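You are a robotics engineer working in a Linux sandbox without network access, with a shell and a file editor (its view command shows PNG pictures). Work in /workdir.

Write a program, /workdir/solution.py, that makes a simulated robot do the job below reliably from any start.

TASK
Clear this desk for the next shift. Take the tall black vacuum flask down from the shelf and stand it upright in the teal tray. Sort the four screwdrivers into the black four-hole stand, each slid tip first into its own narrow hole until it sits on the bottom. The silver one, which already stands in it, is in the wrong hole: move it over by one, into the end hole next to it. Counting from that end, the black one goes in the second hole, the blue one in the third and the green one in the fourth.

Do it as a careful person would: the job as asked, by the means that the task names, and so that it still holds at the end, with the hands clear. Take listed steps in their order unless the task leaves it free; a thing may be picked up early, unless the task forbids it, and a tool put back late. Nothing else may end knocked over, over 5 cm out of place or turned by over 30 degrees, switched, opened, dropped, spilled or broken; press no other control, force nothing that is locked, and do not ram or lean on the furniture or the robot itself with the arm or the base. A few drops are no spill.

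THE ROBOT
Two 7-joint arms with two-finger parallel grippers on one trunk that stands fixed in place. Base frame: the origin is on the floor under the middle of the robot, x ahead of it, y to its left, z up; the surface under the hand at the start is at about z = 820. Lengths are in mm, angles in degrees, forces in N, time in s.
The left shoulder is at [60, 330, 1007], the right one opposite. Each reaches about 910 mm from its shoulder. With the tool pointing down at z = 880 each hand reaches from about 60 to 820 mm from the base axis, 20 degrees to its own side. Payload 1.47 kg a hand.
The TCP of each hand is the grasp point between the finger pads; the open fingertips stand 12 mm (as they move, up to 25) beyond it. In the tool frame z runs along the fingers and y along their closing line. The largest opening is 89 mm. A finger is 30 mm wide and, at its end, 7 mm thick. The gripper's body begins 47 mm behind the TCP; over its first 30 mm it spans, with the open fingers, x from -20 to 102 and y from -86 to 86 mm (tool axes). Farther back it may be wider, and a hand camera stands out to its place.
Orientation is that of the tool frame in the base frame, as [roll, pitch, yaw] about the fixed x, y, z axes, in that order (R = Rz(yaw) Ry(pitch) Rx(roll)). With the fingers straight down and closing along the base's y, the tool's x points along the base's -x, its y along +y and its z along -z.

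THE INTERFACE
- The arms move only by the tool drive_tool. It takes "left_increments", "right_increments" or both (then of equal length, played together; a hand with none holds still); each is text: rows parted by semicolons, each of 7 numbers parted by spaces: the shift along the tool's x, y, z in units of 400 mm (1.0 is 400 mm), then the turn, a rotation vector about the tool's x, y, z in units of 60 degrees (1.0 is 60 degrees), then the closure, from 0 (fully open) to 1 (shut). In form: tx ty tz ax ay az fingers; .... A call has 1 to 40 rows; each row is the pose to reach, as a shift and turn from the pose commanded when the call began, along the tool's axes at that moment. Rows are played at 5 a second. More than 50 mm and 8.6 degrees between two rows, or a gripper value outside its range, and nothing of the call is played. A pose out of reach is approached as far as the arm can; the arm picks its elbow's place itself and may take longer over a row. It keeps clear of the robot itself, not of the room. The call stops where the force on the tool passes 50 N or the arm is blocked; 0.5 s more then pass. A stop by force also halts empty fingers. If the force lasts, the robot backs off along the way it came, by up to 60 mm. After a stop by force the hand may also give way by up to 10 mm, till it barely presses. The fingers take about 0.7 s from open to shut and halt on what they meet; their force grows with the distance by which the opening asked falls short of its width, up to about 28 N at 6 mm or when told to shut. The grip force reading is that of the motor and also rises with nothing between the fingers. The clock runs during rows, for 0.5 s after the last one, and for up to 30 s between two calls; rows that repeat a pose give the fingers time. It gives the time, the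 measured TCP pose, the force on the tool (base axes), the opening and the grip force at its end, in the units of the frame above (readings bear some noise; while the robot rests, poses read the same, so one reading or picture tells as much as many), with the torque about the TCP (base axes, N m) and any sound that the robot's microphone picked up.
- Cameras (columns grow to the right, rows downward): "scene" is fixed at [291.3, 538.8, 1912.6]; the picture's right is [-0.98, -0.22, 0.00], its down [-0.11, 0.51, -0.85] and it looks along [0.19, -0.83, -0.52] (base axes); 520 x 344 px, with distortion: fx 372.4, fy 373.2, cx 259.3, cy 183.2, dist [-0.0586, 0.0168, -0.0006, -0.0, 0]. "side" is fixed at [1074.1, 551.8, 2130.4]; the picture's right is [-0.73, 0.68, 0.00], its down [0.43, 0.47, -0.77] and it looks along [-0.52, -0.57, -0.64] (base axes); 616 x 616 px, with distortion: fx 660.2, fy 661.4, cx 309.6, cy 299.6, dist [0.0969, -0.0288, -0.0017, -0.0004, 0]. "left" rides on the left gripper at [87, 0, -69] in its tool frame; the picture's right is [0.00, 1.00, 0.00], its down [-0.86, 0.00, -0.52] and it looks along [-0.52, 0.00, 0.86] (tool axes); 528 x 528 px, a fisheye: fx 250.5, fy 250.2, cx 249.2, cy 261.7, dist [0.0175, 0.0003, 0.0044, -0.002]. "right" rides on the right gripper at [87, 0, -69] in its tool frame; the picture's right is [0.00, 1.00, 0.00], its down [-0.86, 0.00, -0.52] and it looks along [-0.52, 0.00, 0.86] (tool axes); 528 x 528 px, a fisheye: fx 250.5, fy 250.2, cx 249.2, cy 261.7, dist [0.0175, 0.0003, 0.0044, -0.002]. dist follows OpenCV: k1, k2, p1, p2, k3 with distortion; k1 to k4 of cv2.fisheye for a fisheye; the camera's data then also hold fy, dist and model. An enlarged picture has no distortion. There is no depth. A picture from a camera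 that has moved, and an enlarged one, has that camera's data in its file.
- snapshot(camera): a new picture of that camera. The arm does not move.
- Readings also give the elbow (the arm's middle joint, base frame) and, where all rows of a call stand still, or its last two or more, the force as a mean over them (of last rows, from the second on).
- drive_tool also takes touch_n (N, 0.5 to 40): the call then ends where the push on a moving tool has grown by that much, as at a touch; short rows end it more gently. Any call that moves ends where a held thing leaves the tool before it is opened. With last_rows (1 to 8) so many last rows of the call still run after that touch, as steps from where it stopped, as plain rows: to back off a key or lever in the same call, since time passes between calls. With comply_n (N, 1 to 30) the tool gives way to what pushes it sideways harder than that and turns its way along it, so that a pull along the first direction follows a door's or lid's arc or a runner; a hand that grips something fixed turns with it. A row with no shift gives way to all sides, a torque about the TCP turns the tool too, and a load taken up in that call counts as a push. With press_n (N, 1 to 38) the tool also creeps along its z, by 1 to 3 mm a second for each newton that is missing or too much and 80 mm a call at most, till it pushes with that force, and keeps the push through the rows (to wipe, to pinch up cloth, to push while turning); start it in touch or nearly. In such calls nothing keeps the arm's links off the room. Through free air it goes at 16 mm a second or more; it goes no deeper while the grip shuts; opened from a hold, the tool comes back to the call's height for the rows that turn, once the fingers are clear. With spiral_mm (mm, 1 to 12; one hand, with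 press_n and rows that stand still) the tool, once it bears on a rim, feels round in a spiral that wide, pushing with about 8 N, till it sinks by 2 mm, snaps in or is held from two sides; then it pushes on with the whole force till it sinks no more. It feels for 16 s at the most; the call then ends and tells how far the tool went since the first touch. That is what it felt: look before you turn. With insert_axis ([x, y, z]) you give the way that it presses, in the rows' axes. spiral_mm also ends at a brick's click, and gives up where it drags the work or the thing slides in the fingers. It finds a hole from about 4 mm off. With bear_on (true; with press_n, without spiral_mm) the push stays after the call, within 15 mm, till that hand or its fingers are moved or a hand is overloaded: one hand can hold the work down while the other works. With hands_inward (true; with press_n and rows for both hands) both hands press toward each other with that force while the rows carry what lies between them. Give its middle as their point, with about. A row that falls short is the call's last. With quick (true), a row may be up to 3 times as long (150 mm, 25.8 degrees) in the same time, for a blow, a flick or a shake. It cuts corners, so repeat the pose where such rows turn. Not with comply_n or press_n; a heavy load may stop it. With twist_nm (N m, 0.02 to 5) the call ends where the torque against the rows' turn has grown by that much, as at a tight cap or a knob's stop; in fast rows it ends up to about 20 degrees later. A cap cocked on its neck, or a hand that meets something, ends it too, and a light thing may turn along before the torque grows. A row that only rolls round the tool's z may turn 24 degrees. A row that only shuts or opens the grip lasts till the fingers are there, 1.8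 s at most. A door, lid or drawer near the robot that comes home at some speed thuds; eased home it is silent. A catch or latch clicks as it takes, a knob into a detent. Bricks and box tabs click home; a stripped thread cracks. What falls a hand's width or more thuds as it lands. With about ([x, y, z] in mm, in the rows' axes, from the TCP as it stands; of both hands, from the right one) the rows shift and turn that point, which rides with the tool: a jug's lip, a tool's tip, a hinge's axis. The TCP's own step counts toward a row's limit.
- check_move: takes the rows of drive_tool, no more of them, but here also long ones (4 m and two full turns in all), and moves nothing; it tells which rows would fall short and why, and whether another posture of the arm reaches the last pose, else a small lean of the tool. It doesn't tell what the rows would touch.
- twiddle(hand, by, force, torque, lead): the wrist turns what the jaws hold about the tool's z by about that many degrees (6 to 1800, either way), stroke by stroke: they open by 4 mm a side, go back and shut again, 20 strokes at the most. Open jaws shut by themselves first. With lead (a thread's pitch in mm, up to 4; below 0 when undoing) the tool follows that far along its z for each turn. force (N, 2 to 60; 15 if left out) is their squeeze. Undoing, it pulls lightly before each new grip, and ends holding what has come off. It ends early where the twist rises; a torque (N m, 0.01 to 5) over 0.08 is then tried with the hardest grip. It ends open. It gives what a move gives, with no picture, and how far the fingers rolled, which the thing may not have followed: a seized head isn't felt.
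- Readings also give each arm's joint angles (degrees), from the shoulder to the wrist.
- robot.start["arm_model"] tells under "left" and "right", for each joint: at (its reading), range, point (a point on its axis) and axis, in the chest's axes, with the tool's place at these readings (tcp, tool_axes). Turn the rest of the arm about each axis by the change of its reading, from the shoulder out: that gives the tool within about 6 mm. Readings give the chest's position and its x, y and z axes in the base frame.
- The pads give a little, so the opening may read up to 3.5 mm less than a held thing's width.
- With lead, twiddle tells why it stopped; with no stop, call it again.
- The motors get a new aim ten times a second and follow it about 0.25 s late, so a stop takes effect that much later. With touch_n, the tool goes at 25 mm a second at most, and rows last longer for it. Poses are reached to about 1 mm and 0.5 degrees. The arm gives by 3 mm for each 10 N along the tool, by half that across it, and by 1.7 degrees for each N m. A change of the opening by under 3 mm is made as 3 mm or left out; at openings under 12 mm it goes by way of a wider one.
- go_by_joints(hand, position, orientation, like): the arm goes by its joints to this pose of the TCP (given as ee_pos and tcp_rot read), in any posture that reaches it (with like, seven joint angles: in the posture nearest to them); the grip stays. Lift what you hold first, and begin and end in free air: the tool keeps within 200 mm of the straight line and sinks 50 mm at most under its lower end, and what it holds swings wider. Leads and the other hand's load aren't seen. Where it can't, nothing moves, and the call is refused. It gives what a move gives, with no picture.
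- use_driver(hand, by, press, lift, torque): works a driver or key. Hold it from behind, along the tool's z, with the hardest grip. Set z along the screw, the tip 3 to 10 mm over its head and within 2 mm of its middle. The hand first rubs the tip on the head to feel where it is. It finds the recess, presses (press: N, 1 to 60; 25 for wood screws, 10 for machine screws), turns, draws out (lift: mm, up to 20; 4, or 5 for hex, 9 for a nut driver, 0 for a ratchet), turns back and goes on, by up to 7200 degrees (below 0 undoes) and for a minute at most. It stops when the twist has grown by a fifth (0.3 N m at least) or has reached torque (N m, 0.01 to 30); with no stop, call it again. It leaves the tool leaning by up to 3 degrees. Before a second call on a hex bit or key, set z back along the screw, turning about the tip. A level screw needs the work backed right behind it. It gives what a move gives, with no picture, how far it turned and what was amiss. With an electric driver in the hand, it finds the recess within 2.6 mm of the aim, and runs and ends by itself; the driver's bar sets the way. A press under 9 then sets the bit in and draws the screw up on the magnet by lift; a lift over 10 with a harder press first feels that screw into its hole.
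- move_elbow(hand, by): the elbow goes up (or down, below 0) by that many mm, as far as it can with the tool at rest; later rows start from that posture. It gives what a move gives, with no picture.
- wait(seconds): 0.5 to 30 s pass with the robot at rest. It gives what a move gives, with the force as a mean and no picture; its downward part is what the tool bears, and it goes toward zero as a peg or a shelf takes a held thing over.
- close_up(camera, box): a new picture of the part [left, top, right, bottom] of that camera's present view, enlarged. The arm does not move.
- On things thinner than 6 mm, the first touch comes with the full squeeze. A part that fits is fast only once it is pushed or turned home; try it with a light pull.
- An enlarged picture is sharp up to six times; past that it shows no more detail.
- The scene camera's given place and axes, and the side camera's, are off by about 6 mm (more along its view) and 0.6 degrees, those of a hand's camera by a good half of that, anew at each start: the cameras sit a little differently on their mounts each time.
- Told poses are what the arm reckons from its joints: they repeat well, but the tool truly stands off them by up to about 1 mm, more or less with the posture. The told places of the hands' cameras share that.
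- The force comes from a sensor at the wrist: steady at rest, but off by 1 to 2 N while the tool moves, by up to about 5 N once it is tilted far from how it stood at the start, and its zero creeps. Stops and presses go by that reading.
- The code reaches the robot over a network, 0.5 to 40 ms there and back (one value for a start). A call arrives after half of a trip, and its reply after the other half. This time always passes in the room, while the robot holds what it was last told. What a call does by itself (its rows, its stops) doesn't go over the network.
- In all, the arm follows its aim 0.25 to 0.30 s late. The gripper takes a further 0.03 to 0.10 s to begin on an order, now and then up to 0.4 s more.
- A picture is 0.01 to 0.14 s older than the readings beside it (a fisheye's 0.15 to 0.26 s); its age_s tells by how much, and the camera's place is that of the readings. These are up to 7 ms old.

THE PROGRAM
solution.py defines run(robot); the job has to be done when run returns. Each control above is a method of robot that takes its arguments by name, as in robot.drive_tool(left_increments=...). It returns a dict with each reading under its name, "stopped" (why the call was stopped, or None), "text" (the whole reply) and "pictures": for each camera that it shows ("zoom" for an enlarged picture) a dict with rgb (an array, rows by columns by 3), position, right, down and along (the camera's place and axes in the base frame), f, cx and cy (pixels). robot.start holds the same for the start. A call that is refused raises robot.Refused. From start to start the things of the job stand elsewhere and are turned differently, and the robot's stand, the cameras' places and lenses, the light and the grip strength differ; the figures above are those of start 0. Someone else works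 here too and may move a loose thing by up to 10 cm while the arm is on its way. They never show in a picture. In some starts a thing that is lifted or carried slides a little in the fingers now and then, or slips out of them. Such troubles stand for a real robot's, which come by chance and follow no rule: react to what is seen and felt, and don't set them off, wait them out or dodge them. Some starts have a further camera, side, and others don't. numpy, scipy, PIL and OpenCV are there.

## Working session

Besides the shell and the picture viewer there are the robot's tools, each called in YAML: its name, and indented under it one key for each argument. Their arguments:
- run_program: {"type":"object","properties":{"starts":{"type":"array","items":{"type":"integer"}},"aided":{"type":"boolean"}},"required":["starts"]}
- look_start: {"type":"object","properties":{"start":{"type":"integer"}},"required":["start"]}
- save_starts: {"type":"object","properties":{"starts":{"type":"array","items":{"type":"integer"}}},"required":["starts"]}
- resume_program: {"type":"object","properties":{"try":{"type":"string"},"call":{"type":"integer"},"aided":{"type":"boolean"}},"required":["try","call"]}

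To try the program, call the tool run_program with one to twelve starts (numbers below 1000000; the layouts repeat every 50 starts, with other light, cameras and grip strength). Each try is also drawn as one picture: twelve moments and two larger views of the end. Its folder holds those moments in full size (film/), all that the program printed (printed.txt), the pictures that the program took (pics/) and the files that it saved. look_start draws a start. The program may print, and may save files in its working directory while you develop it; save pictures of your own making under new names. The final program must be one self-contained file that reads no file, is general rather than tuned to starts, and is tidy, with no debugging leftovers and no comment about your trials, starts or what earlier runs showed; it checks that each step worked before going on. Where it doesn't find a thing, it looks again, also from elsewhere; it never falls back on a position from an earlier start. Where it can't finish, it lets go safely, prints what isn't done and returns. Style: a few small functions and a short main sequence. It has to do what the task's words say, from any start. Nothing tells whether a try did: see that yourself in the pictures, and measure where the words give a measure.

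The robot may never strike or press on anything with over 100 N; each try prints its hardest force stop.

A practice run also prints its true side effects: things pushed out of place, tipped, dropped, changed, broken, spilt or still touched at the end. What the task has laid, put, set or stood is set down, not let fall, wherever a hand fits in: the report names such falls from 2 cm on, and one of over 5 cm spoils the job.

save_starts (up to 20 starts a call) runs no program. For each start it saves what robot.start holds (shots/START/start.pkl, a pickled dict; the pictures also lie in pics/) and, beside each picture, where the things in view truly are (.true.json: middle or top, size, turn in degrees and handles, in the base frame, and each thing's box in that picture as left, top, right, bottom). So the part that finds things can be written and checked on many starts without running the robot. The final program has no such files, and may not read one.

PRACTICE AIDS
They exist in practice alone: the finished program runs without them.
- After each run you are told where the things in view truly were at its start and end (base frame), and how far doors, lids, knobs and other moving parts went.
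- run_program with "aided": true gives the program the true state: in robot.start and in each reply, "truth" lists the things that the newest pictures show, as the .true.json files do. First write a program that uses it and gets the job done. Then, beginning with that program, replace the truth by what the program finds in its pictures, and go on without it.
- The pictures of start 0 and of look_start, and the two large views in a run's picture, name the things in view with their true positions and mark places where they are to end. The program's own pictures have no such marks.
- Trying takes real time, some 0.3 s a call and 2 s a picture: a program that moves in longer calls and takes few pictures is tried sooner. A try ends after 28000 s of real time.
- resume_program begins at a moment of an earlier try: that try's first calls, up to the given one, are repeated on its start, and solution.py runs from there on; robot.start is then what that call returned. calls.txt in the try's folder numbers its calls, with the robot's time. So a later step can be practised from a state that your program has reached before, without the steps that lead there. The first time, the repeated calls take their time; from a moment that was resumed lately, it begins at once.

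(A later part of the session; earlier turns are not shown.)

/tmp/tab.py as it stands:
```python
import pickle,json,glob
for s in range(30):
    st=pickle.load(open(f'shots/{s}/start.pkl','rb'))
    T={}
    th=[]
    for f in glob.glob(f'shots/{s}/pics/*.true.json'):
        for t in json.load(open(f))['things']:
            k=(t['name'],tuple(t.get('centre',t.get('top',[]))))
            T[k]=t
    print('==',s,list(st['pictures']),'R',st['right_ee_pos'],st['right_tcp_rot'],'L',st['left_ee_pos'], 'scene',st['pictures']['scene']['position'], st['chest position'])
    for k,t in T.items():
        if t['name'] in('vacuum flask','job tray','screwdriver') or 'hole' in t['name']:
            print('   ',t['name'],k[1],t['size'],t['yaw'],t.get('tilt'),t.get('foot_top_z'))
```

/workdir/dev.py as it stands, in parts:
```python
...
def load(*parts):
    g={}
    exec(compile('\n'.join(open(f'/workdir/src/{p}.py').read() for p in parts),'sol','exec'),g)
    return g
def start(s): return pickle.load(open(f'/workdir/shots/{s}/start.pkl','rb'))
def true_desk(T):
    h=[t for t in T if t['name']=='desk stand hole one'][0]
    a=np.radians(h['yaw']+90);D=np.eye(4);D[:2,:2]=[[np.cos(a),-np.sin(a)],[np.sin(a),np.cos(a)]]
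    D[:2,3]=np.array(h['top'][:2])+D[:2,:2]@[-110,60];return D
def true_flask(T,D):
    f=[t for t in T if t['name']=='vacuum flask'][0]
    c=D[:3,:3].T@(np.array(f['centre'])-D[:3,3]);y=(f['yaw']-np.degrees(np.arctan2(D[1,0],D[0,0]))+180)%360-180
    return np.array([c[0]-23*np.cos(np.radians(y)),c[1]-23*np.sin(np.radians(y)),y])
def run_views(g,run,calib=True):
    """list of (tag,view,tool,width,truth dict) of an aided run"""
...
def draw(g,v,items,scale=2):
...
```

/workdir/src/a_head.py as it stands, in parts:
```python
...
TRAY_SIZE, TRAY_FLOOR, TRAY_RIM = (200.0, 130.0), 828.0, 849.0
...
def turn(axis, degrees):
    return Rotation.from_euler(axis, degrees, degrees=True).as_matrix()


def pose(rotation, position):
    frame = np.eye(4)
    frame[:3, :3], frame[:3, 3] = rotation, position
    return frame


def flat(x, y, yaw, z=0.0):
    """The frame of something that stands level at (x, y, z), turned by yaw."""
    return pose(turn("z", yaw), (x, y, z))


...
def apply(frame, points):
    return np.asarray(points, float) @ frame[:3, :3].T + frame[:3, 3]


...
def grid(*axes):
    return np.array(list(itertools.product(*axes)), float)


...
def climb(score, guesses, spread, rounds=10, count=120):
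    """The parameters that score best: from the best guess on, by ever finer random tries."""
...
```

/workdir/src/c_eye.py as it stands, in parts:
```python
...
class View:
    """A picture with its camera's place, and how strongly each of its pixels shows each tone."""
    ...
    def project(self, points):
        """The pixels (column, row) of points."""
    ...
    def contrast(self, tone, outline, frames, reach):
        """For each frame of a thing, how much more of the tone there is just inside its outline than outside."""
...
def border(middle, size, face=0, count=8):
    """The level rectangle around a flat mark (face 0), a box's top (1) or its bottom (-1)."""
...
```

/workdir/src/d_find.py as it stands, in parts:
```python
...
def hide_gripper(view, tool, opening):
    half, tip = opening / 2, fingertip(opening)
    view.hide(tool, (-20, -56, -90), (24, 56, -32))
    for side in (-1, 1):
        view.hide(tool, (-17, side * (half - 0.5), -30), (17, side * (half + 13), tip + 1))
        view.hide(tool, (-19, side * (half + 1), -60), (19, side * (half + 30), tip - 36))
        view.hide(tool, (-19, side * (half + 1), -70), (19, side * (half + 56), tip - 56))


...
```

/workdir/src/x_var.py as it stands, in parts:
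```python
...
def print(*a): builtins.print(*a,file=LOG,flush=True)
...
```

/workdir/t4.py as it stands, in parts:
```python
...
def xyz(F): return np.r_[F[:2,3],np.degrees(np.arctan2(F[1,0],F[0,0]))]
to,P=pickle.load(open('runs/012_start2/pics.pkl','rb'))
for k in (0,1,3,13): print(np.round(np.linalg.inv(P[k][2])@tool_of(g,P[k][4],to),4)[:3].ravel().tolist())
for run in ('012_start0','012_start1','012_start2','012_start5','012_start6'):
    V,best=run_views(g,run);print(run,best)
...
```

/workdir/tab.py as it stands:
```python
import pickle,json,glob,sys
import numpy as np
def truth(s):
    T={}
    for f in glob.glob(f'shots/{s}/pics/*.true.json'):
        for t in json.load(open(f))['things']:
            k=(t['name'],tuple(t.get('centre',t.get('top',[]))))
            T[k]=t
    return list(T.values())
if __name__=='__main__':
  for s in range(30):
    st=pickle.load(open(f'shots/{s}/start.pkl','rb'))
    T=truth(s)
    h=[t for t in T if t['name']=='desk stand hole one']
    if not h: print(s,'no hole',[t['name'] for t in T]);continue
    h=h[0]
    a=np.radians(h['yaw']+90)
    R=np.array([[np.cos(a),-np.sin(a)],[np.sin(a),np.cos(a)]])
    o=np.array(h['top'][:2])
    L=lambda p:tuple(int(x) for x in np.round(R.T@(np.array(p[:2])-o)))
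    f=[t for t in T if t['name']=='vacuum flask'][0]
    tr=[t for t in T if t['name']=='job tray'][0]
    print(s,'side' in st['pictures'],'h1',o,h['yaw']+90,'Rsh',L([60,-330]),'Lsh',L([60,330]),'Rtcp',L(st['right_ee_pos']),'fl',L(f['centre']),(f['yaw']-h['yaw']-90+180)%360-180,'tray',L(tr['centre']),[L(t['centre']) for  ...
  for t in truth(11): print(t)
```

View /workdir/v/m.png

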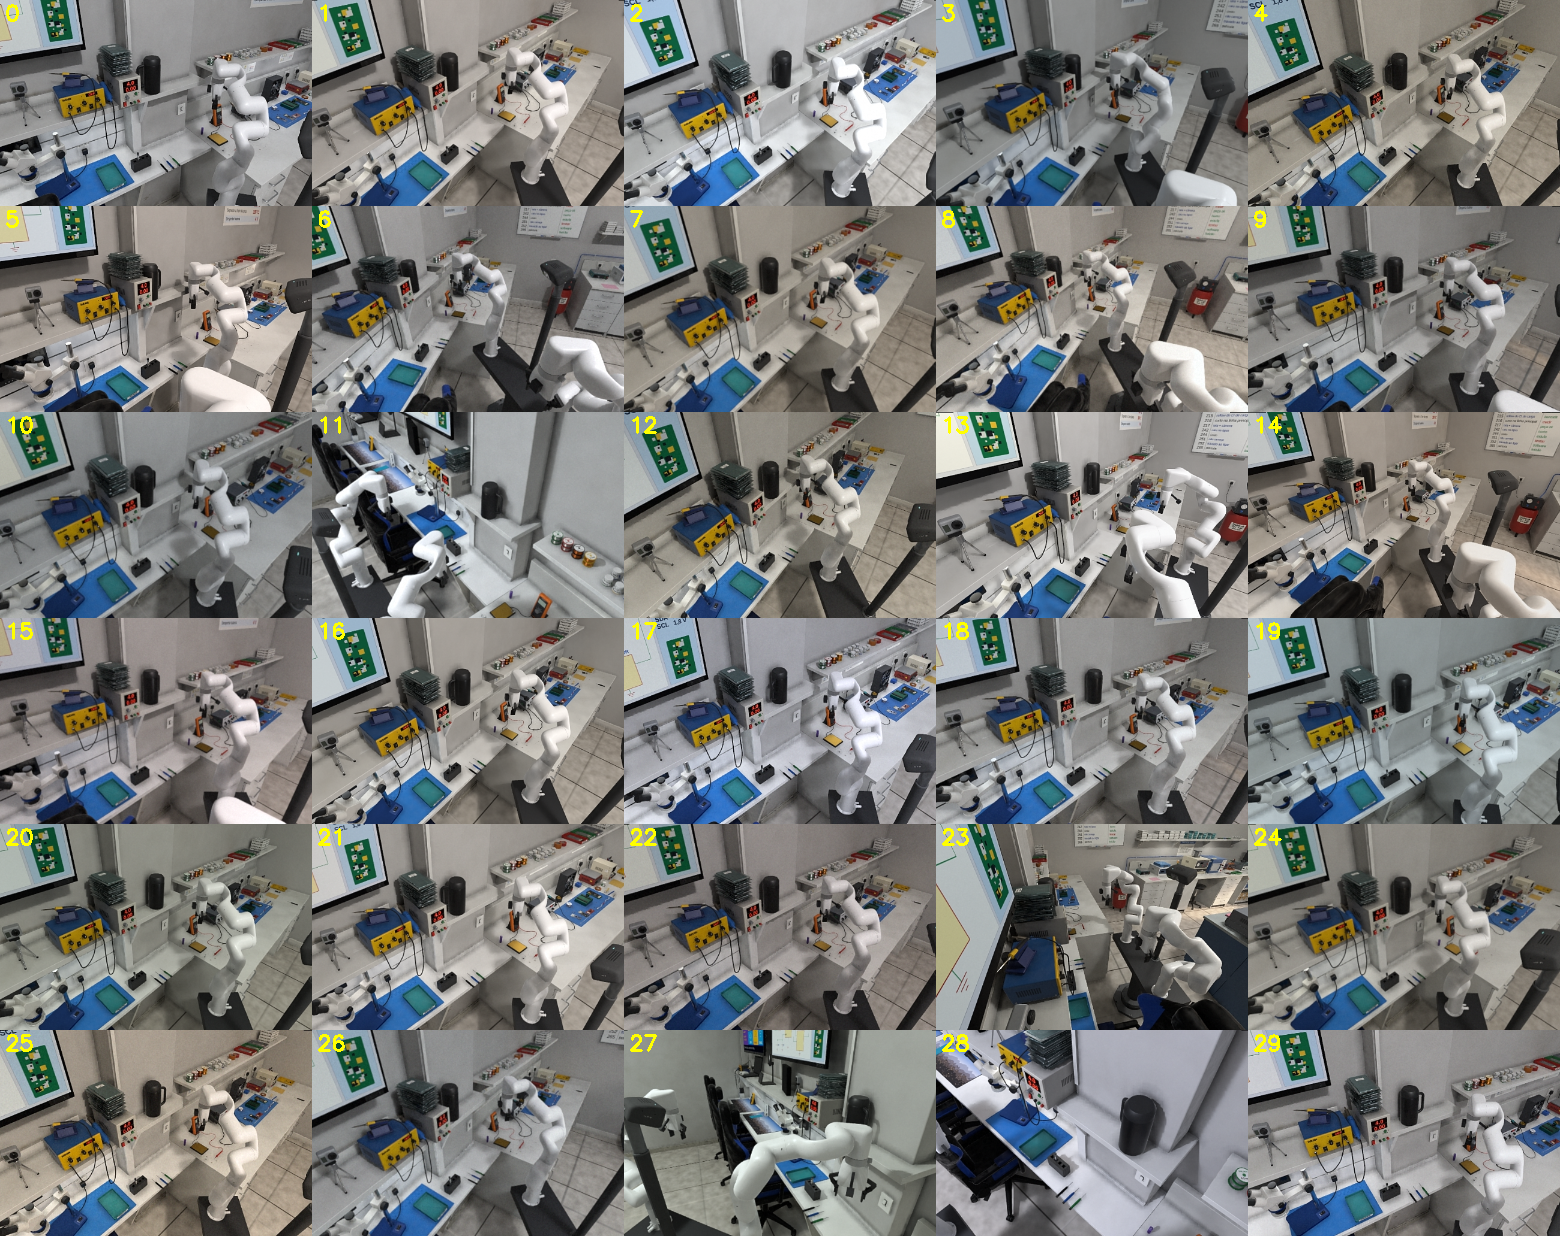

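```bash
cd /workdir && cat > t5.py <<'E'
from dev import *
g=load('a_head','c_eye','d_find');globals().update(g)
V=[]
for s in range(30):
    st=start(s);I=np.linalg.inv(true_desk(truth(s)))
    V+=[View(st['pictures'][k],I) for k in ('scene','side')]
W=pose(turn('y',90),(0,0,0))
def out(p): return border(np.zeros(3),(p[3],p[4]))
def sc(P,r): return np.array([np.mean([v.contrast('yellow',out(p),pose(turn('y',90)@turn('z',0),p[:3])[None],r)[0] for v in V[::2]]) for p in P])
p=climb(lambda P:sc(P,30),grid([140],np.arange(150,500,40),[1370],[120],[250]),(20,20,20,20,20),6,20);print(p)
p=climb(lambda P:sc(P,15),p[0],(10,10,10,10,10),6,20);print(p)
E
python t5.py
```

```text
(array([ 176.8,  170.9, 1367.5,   88.1,  231.4]), np.float64(0.8361185478150693))
(array([ 173.4,  169.5, 1364.4,  101.9,  231.2]), np.float64(0.688415812297971))
```

```bash
cd /workdir && python - <<'E'
from dev import *
import cv2
g=load('a_head','c_eye','d_find');globals().update(g)
V,best=run_views(g,'012_start2');print([(i,v[0]) for i,v in enumerate(V)])
idx=[13,14,16,19,20,21,23,25,35,37,38,39]
ims=[draw(g,V[i][1],[],1)[20:470,40:490] for i in idx]
for i,im in zip(idx,ims): cv2.putText(im,V[i][0],(5,20),0,.7,(0,255,255),2)
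cv2.imwrite('v/m.png',np.vstack([np.hstack(ims[i:i+4]) for i in (0,4,8)]))
E
```

```text
[(0, 'deskview'), (1, 'flaskview'), (2, 'flaskview'), (3, 'pregrasp'), (4, 'at'), (5, 'lifted'), (6, 'carry3'), (7, 'carry4'), (8, 'carry5'), (9, 'carry6'), (10, 'carry8'), (11, 'down'), (12, 'left'), (13, 'presilver'), (14, 'silver'), (15, 'lifted'), (16, 'over'), (17, 'in'), (18, 'released'), (19, 'preblack'), (20, 'grip'), (21, 'lifted'), (22, 'aim'), (23, 'over'), (24, 'in'), (25, 'released'), (26, 'preblue'), (27, 'grip'), (28, 'lifted'), (29, 'aim'), (30, 'over'), (31, 'in'), (32, 'released'), (33, 'pregreen'), (34, 'grip'), (35, 'lifted'), (36, 'aim'), (37, 'over'), (38, 'in'), (39, 'released')]
```

View /workdir/v/m.png

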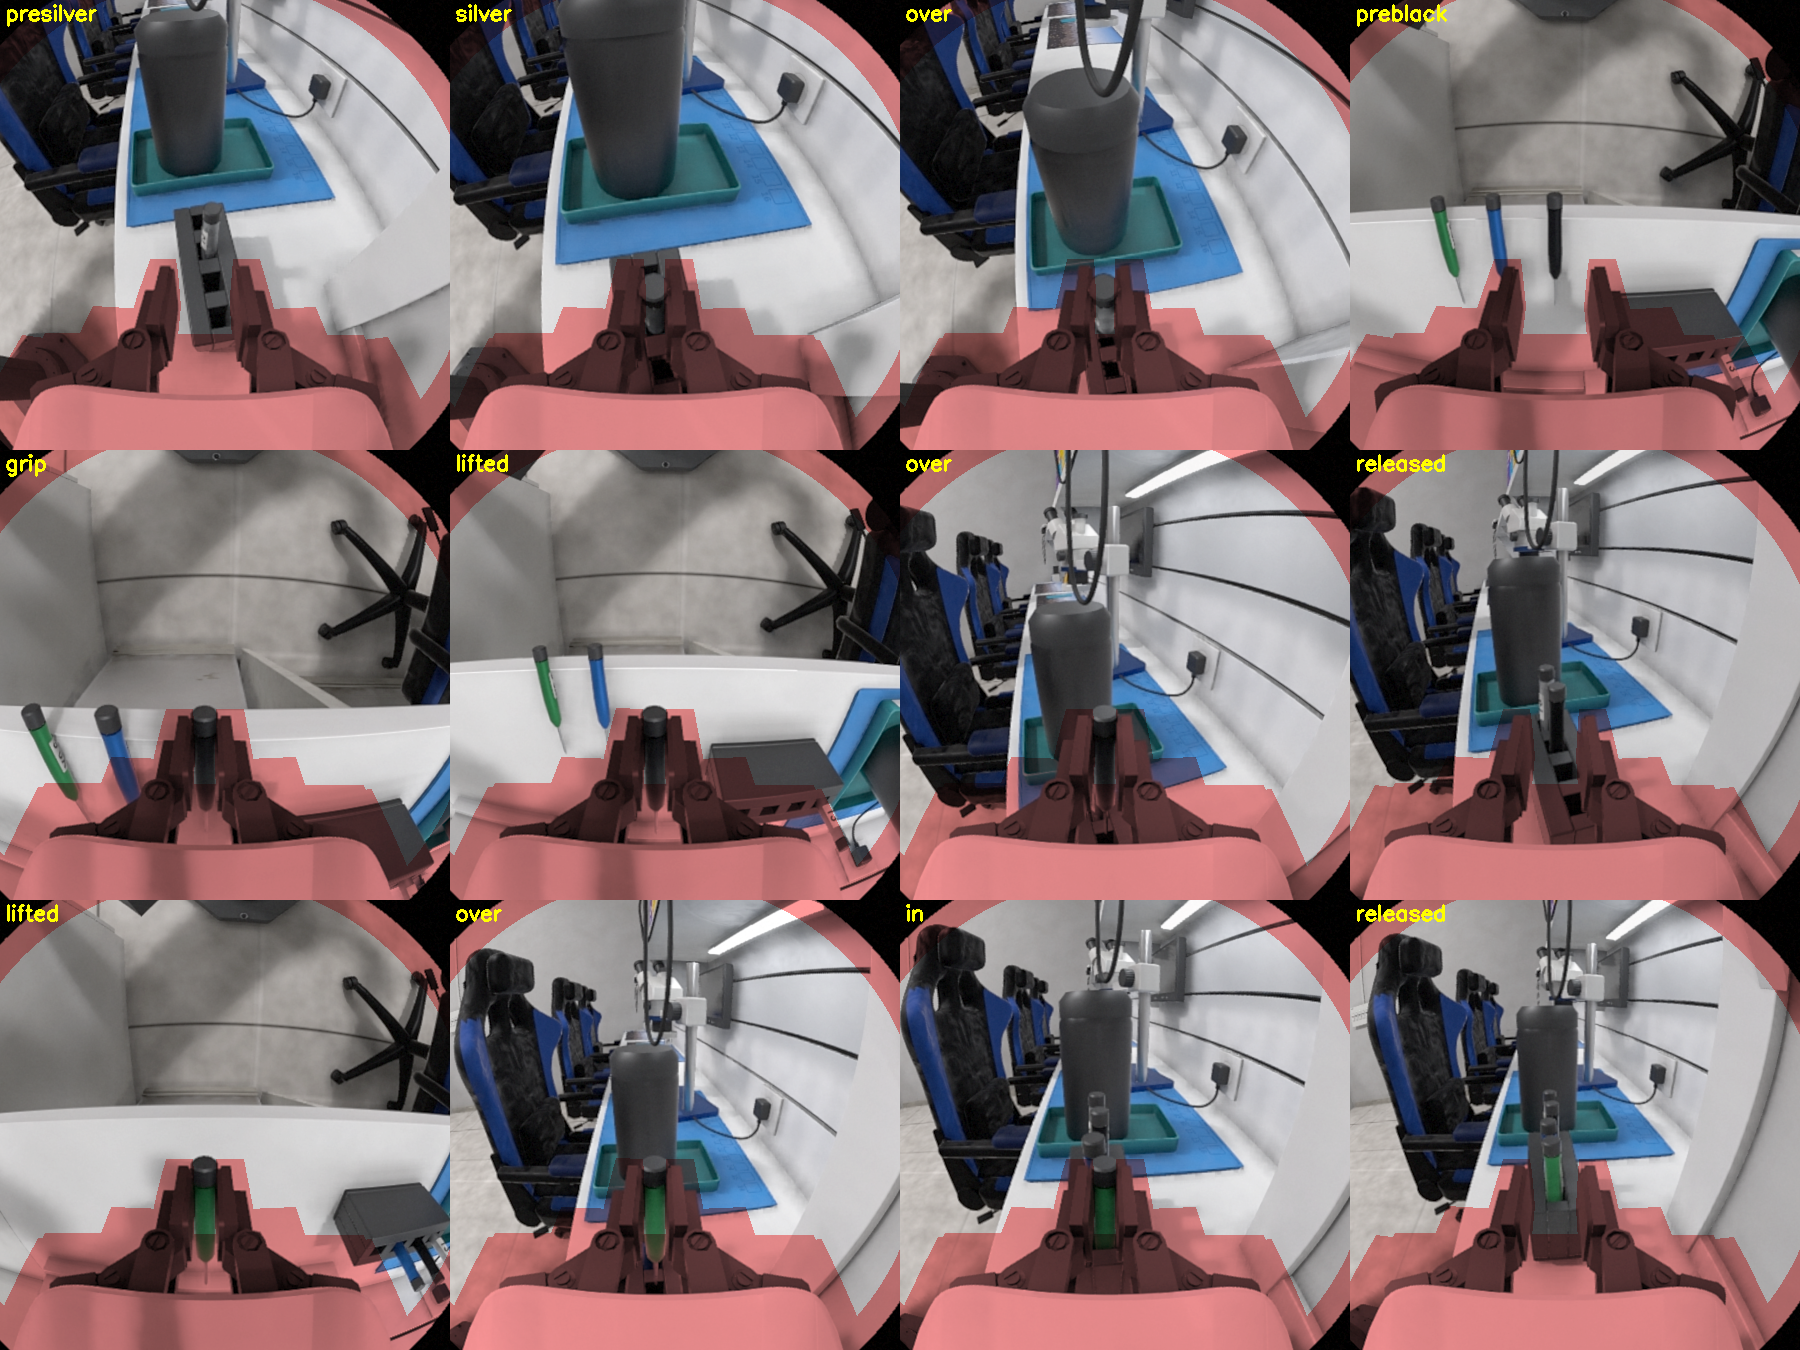

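```bash
cd /workdir && sed -i 's|view.hide(tool, (-20, -56, -90), (24, 56, -32))|view.hide(tool, (-20, -60, -66), (40, 60, -47))|' src/d_find.py && python - <<'E'
from dev import *
import cv2
g=load('a_head','c_eye','d_find');globals().update(g)
ims=[]
for run in ('012_start2','012_start6','014_start5'):
    V,best=run_views(g,run,run[:3]=='012');print([(i,v[0]) for i,v in enumerate(V)])
    vs=[v for v in V if v[0] in('carry3','carry4','carry5','carry8')][:4]
    if len(vs)<4: vs=V[-4:]
    row=[]
    for v in vs:
        print(v[0],v[2][:3,3],v[4].get('vacuum flask'))
        im=draw(g,v[1],[(box(TRAY_SIZE,25),flat(130,105,0,824))],1)[20:470,40:490];cv2.putText(im,v[0],(5,20),0,.7,(0,255,255),2);row.append(im)
    ims.append(np.hstack(row))
cv2.imwrite('v/m.png',np.vstack(ims))
E
```

```text
[(0, 'deskview'), (1, 'flaskview'), (2, 'flaskview'), (3, 'pregrasp'), (4, 'at'), (5, 'lifted'), (6, 'carry3'), (7, 'carry4'), (8, 'carry5'), (9, 'carry6'), (10, 'carry8'), (11, 'down'), (12, 'left'), (13, 'presilver'), (14, 'silver'), (15, 'lifted'), (16, 'over'), (17, 'in'), (18, 'released'), (19, 'preblack'), (20, 'grip'), (21, 'lifted'), (22, 'aim'), (23, 'over'), (24, 'in'), (25, 'released'), (26, 'preblue'), (27, 'grip'), (28, 'lifted'), (29, 'aim'), (30, 'over'), (31, 'in'), (32, 'released'), (33, 'pregreen'), (34, 'grip'), (35, 'lifted'), (36, 'aim'), (37, 'over'), (38, 'in'), (39, 'released')]
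carry3 [  -3.9 -272.8 1462.6] [array([  15.2, -332.9, 1428. ,   97. ,    0. ])]
carry4 [ -40.2  -47.6 1290.6] [array([  -9.5, -103.1, 1256. ,  108. ,    0. ])]
carry5 [ -43.3  175.3 1043.5] [array([  -3.1,  126.7, 1008. ,  119. ,    1. ])]
carry8 [ 66.  173.4 979.1] [array([106.5, 124.6, 945. , 119. ,   1. ])]
[(0, 'deskview'), (1, 'flaskview'), (2, 'flaskview'), (3, 'preroll'), (4, 'pressed'), (5, 'rolled'), (6, 'pregrasp'), (7, 'at'), (8, 'lifted'), (9, 'carry3'), (10, 'carry4'), (11, 'carry5'), (12, 'carry6'), (13, 'carry8'), (14, 'down'), (15, 'left'), (16, 'presilver'), (17, 'silver'), (18, 'lifted'), (19, 'over'), (20, 'in'), (21, 'released'), (22, 'preblack'), (23, 'grip'), (24, 'lifted'), (25, 'aim'), (26, 'over'), (27, 'in'), (28, 'released'), (29, 'preblue'), (30, 'grip'), (31, 'lifted'), (32, 'aim'), (33, 'over'), (34, 'in'), (35, 'released'), (36, 'pregreen'), (37, 'grip'), (38, 'lifted'), (39, 'aim'), (40, 'over'), (41, 'in'), (42, 'released')]
carry3 [  -7.7 -307.1 1463. ] [array([  14.5, -247.4, 1430. ,  -98. ,    1. ])]
carry4 [ -11.5 -146.6 1289.6] [array([  -0.3,  -84. , 1257. ,  -88. ,    1. ])]
carry5 [  13.3   17.4 1042. ] [array([  13.1,   80.7, 1009. ,  -78. ,    3. ])]
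carry8 [122.8  17.3 978.3] [array([118.5,  80. , 946. , -76. ,   6. ])]
[(0, 'lifted'), (1, 'carry3'), (2, 'carry4'), (3, 'carry3'), (4, 'carry4'), (5, 'carry3'), (6, 'left'), (7, 'lifted'), (8, 'carry3'), (9, 'carry4'), (10, 'carry3'), (11, 'carry4'), (12, 'carry3'), (13, 'left'), (14, 'lifted'), (15, 'carry3'), (16, 'carry4'), (17, 'carry3'), (18, 'carry4'), (19, 'carry3'), (20, 'left'), (21, 'lifted'), (22, 'carry3'), (23, 'carry4'), (24, 'carry3'), (25, 'carry4'), (26, 'carry3'), (27, 'left')]
carry3 [   7.2 -275.1 1453.4] [array([  18.8, -213.4, 1429. ,  -90. ,    1. ])]
carry4 [  -8.5 -128.1 1280.7] [array([   0.4,  -66.4, 1250. ,  -90. ,    1. ])]
carry3 [   9.  -274.9 1451.3] [array([  19.5, -212.7, 1422. ,  -92. ,    1. ])]
carry4 [  -9.1 -128.3 1280.6] [array([  -1.7,  -67.1, 1250. ,  -93. ,    3. ])]
```

View /workdir/v/m.png

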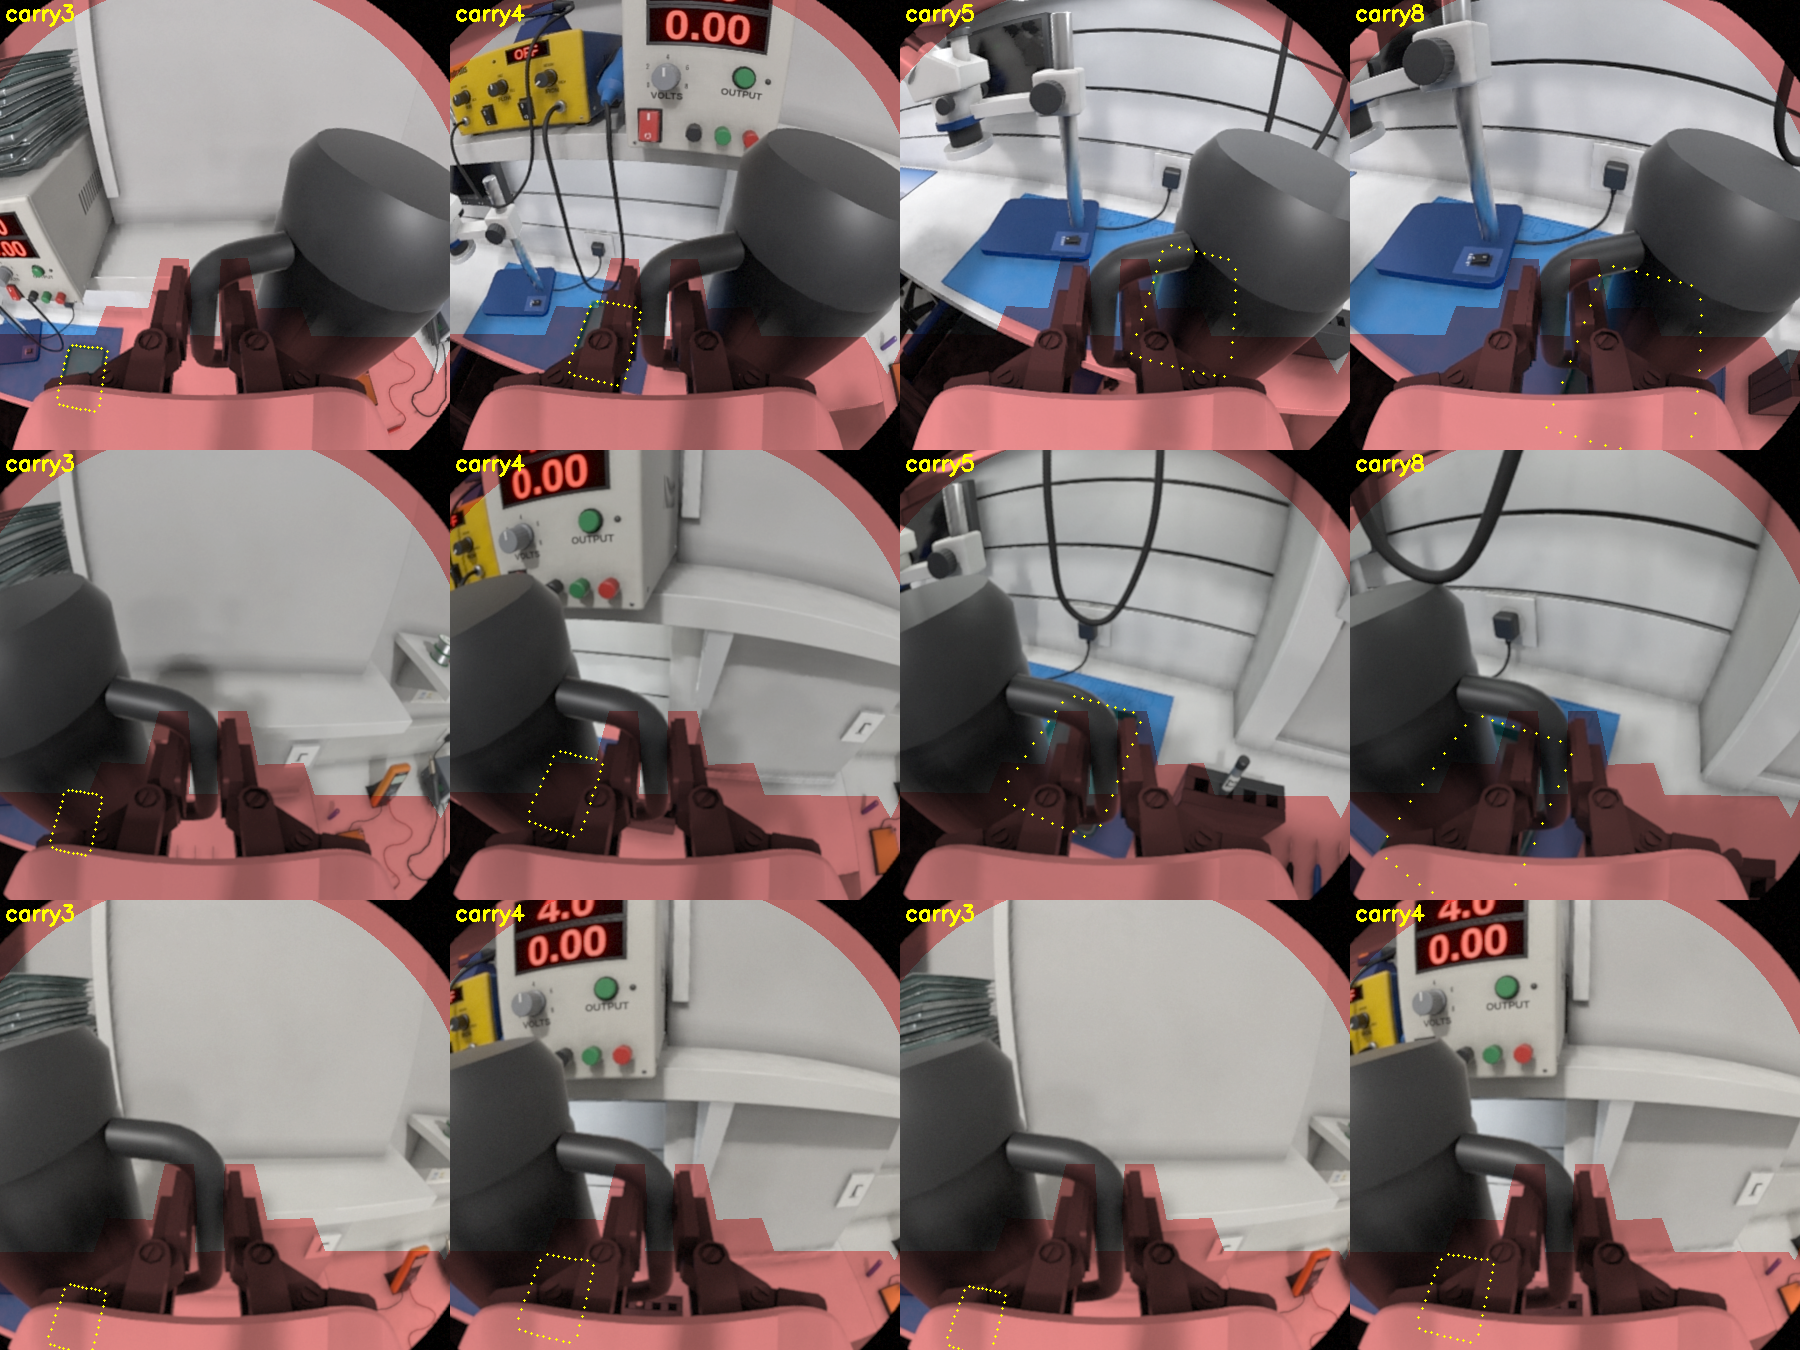

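```bash
cd /workdir && python - <<'E'
from dev import *
for s in range(30):
    T=truth(s);D=true_desk(T);f=true_flask(T,D);print(s,f,'bar x %.0f'%(f[0]+85*np.cos(np.radians(f[2]))),end=' | ' if s%3<2 else '\n')
E
cat t_carry.py; cat src/x_var.py | head -60; cat mk.sh
```

```text
0 [ 187.9 -243.5   76. ] bar x 208 | 1 [ 192.2 -234.7  -59. ] bar x 236 | 2 [ 199.5 -357.1   98. ] bar x 188
3 [ 207.9 -242.1   89. ] bar x 209 | 4 [ 196.9 -330.5   70. ] bar x 226 | 5 [ 197. -189.  -90.] bar x 197
6 [ 194.  -248.9  -47. ] bar x 252 | 7 [ 209.6 -315.9  -81. ] bar x 223 | 8 [ 199.1 -226.5  -90. ] bar x 199
9 [ 198.3 -279.1  -81. ] bar x 212 | 10 [ 191.2 -212.1  -79. ] bar x 207 | 11 [ 184.  -404.3  -80. ] bar x 199
12 [ 189.2 -294.6  -74. ] bar x 213 | 13 [ 208.1 -422.9  108. ] bar x 182 | 14 [ 197.7 -266.4   50. ] bar x 252
15 [ 210.  -298.9  -82. ] bar x 222 | 16 [ 200.4 -318.5   70. ] bar x 229 | 17 [ 209.8 -329.1  110. ] bar x 181
18 [ 208.1 -367.6  -79. ] bar x 224 | 19 [ 196.6 -276.2  -51. ] bar x 250 | 20 [ 196.4 -372.   -78. ] bar x 214
21 [ 190.  -267.1   50. ] bar x 245 | 22 [ 192. -280.  -72.] bar x 218 | 23 [ 181.4 -385.    91. ] bar x 180
24 [ 196.1 -294.8  -79. ] bar x 212 | 25 [ 209.7 -349.  -106. ] bar x 186 | 26 [ 190.4 -239.8  -62. ] bar x 230
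27 [ 209.8 -285.6 -101. ] bar x 194 | 28 [ 197.8 -475.5   69. ] bar x 228 | 29 [ 192.1 -285.2  -92. ] bar x 189
from dev import *
g=load('a_head');globals().update(g)
def flask_balls():
    return np.array([(0,0,z,54) for z in (45,106,167)]+[(BAR_AT,0,z,12) for z in (70,110,150)],float)
def grasp(side,obl,h,dip):
    R=heading(-side*(90+obl),dip)
    return backed(pose(R,(BAR_AT,0,h)),12)
def carry(f,G,side,dest,yaw,floor):
    tyaw=np.degrees(np.arctan2(G[1,2],G[0,2]))
    F=lambda x,y,a,z: flat(x,y,a,z)@G
    a=yaw-tyaw
    return [backed(F(*f,SHELF_Z),90),F(*f,SHELF_Z),F(*f,SHELF_Z+12),F(20,f[1],f[2],SHELF_Z+12),
       F(0,(f[1]+dest[1])/2,(f[2]+a)/2,1150),F(10,dest[1],a,900),F(dest[0]-35,dest[1],a,865),F(dest[0]-35,dest[1],a,floor+8),F(*dest,a,floor),backed(F(*dest,a,floor),90)]
blocks=[block(np.eye(4),*b) for b in FURNITURE]+[block(flat(110,-105,0),(-25,-65,820),(25,65,955))]
for s in (1,0,3,5,8,12,11,13,23,28):
    st=start(s);T=truth(s);D=true_desk(T);f=true_flask(T,D);side=np.sign(f[2])
    ch=Chain(st,'right',np.linalg.inv(D));q0=np.array(st['right_joint angles'])
    print('start',s,f)
    for ff in ([f,np.array([210,min(f[1],-250),110*side])]):
      for obl,h,dip in ((10,138,0),(10,110,0),(10,110,-12),(10,138,12)):
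        out=[]
        t=time.time()
        for dest,yaw in (((120,105),-20),((120,105),0),((120,105),20),((120,105),35),((100,-450),-15),((100,-450),10)):
            G=grasp(side,obl,h,dip);rows=in_rows(carry(ff,G,side,dest,yaw,828))
            Q=ch.postures_at(rows[0],q0)
            if len(Q)==0: out.append(-999);continue
            sl=ch.trace(Q,rows,blocks,hand_balls(30));out.append(sl.max())
        fb=flask_balls();fb[:,:3]=apply(np.linalg.inv(G),fb[:,:3])
        hb=hand_balls(30)
        print('  ',ff,obl,h,dip,np.array(out),'hand gap at grasp',gaps(placed(rows[:4],hb),hb[:,3],blocks).min().round(),round(time.time()-t,1))


# ---- aided experiment
import pickle,time,builtins
LOG=open('log.txt','w')
def print(*a): builtins.print(*a,file=LOG,flush=True)
np.set_printoptions(precision=1,suppress=True,linewidth=200)
class Spy:
    """logs every change of truth"""
    def __init__(s,robot):
        s.robot=robot;s.start=robot.start;s.Refused=robot.Refused;s.last={};s.n=0;s.T={};s.pics=[]
        h=[t for t in robot.start['truth'] if t['name']=='desk stand hole one'][0]
        D=flat(h['top'][0],h['top'][1],h['yaw']+90)@flat(-110,60,0);s.to=np.linalg.inv(D);s.yaw=h['yaw']+90
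        s.note(robot.start,'start')
    def note(s,r,name):
        drivers=[]
        for t in r.get('truth',[]):
            if t['name'] in('vacuum flask','job tray','desk stand hole one','desk stand hole four'):
                s.T[t['name']]=np.r_[apply(s.to,t.get('centre',t.get('top'))),wrap(t['yaw']-s.yaw),t.get('tilt',0)]
            if t['name'].startswith('screwdriver'):
                drivers.append(np.r_[apply(s.to,t['centre']),wrap(t['yaw']-s.yaw),t['tilt']])
        s.drivers=drivers
        s.truth=r.get('truth')
    def __getattr__(s,name):
        def call(**kw):
            old=dict(s.T);od=s.drivers
            r=getattr(s.robot,name)(**kw);s.n+=1;s.note(r,name)
            p=apply(s.to,r['right_ee_pos']) if 'right_ee_pos' in r else None
            for k in old:
                if np.abs(old[k]-s.T[k])[:4].max()>2.5 and 'four' not in k and not(k=='vacuum flask' and r.get('right_grasp_force',0)>10): print('  CHANGE',s.n,name,k,old[k],s.T[k],'tcp',p)
            if r.get('right_grasp_force',0)<5 and len(od)==len(s.drivers):
                for a,b in zip(od,s.drivers):
                    if a[4]>45 and b[4]>45 and 2.5<np.abs(a-b)[:4].max() and np.abs(a-b)[1]!=50: print('  CHANGE',s.n,name,'driver',a,b,'tcp',p)
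            if r.get('stopped'): print('  STOP',s.n,name,r['stopped'][:110])
            return r
        return call
def tr_flask(spy):
    x,y,z,a,t=spy.T['vacuum flask'];return flat(x-23*np.cos(np.radians(a)),y-23*np.sin(np.radians(a)),a,z-106)
def status(cell,arm,tag):
    T=arm.tool();spy=cell.robot
    c=spy.snapshot(camera=arm.hand)['pictures'][arm.hand]
    if arm.read('grasp_force')>10:
        I=np.linalg.inv(T);fl=spy.T['vacuum flask']
        for d in spy.drivers+[fl]:
            if np.linalg.norm(d[:3]-T[:3,3])<85: print('  HELD',tag,apply(I,d[:3]),d[3:])
    spy.pics.append((tag,arm.hand,T,float(arm.read('grip_width')),c,spy.truth,dict(cell.reply,pictures=None)))
    print(spy.n,tag,'t',cell.reply['time_s'],'p',T[:3,3],'F',cell.to_desk[:3,:3]@arm.read('contact_force'),'M',(cell.to_desk[:3,:3]@arm.read('wrist_torque')*100),'w',arm.read('grip_width'),arm.read('grasp_force'),'q',arm.joints().round())
    print('      fl',spy.T['vacuum flask'],'tr',spy.T['job tray'][[0,1,3]],'h1',spy.T['desk stand hole one'][[0,1,3]],'sd',*[d.round().astype(int) for d in spy.drivers])
def yaw_of(v): return np.degrees(np.arctan2(v[1],v[0]))
def handle_grip(side,obl,h,dip): return backed(pose(heading(-side*(90+obl),dip),(BAR_AT,0,h)),12)
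def carry_way(flask,G,dest,yaw,floor):
    a=yaw-yaw_of(G[:3,2]);f=flask[:3,3];h=yaw_of(flask[:3,0])
    F=lambda x,y,a,z: flat(x,y,a,z)@G
    return [backed(flask@G,90),flask@G,F(f[0],f[1],h,f[2]+12),F(20,f[1],h,f[2]+12),
       F(0,(f[1]+dest[1])/2,(h+a)/2,1150),F(10,dest[1],a,900),F(dest[0]-35,dest[1],a,865),F(dest[0]-35,dest[1],a,floor+10),F(*dest,a,floor+10),F(*dest,a,floor-8),backed(F(*dest,a,floor),90)]
def hand_gap(cell,poses,opening,without):
    b=hand_balls(opening);return gaps(placed(in_rows(poses),b),b[:,3],cell.obstacles(None,without)).min()

def run(robot):
    spy=Spy(robot);cell=Cell(spy);cell.place_desk(spy.to)
#!/bin/bash
cat devlib.py $1 > solution.py
```

```bash
cd /workdir && python - <<'E'
from dev import *
import cv2
g=load('a_head','c_eye','d_find');globals().update(g)
rows=[]
for run in ('012_start0','012_start1','012_start2','012_start5','012_start6'):
    V,best=run_views(g,run);ims=[]
    def crop(v,p,r=45,S=3):
        u=v.project(np.array(p,float));im=cv2.getRectSubPix(v.picture['rgb'][...,::-1].copy(),(2*r,2*r),tuple(map(float,u)));return cv2.resize(im,(270,270),interpolation=cv2.INTER_CUBIC)
    T={v[0]:v for v in V}
    ims=[crop(T['preblack'][1],(20,-260,826),90),crop(T['pregreen'][1],(20,-325,826),55),crop(T['deskview'][1],(110,-105,900),60),crop(T['presilver'][1],(110,-105,900),65)]
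    v=[v for v in V if v[0]=='lifted']
    for k in (1,2): ims.append(crop(v[k][1],apply(v[k][2],(-15,0,19)),75))
    rows.append(np.hstack(ims))
cv2.imwrite('v/m.png',np.vstack(rows))
E
```

```text
(no output)
```

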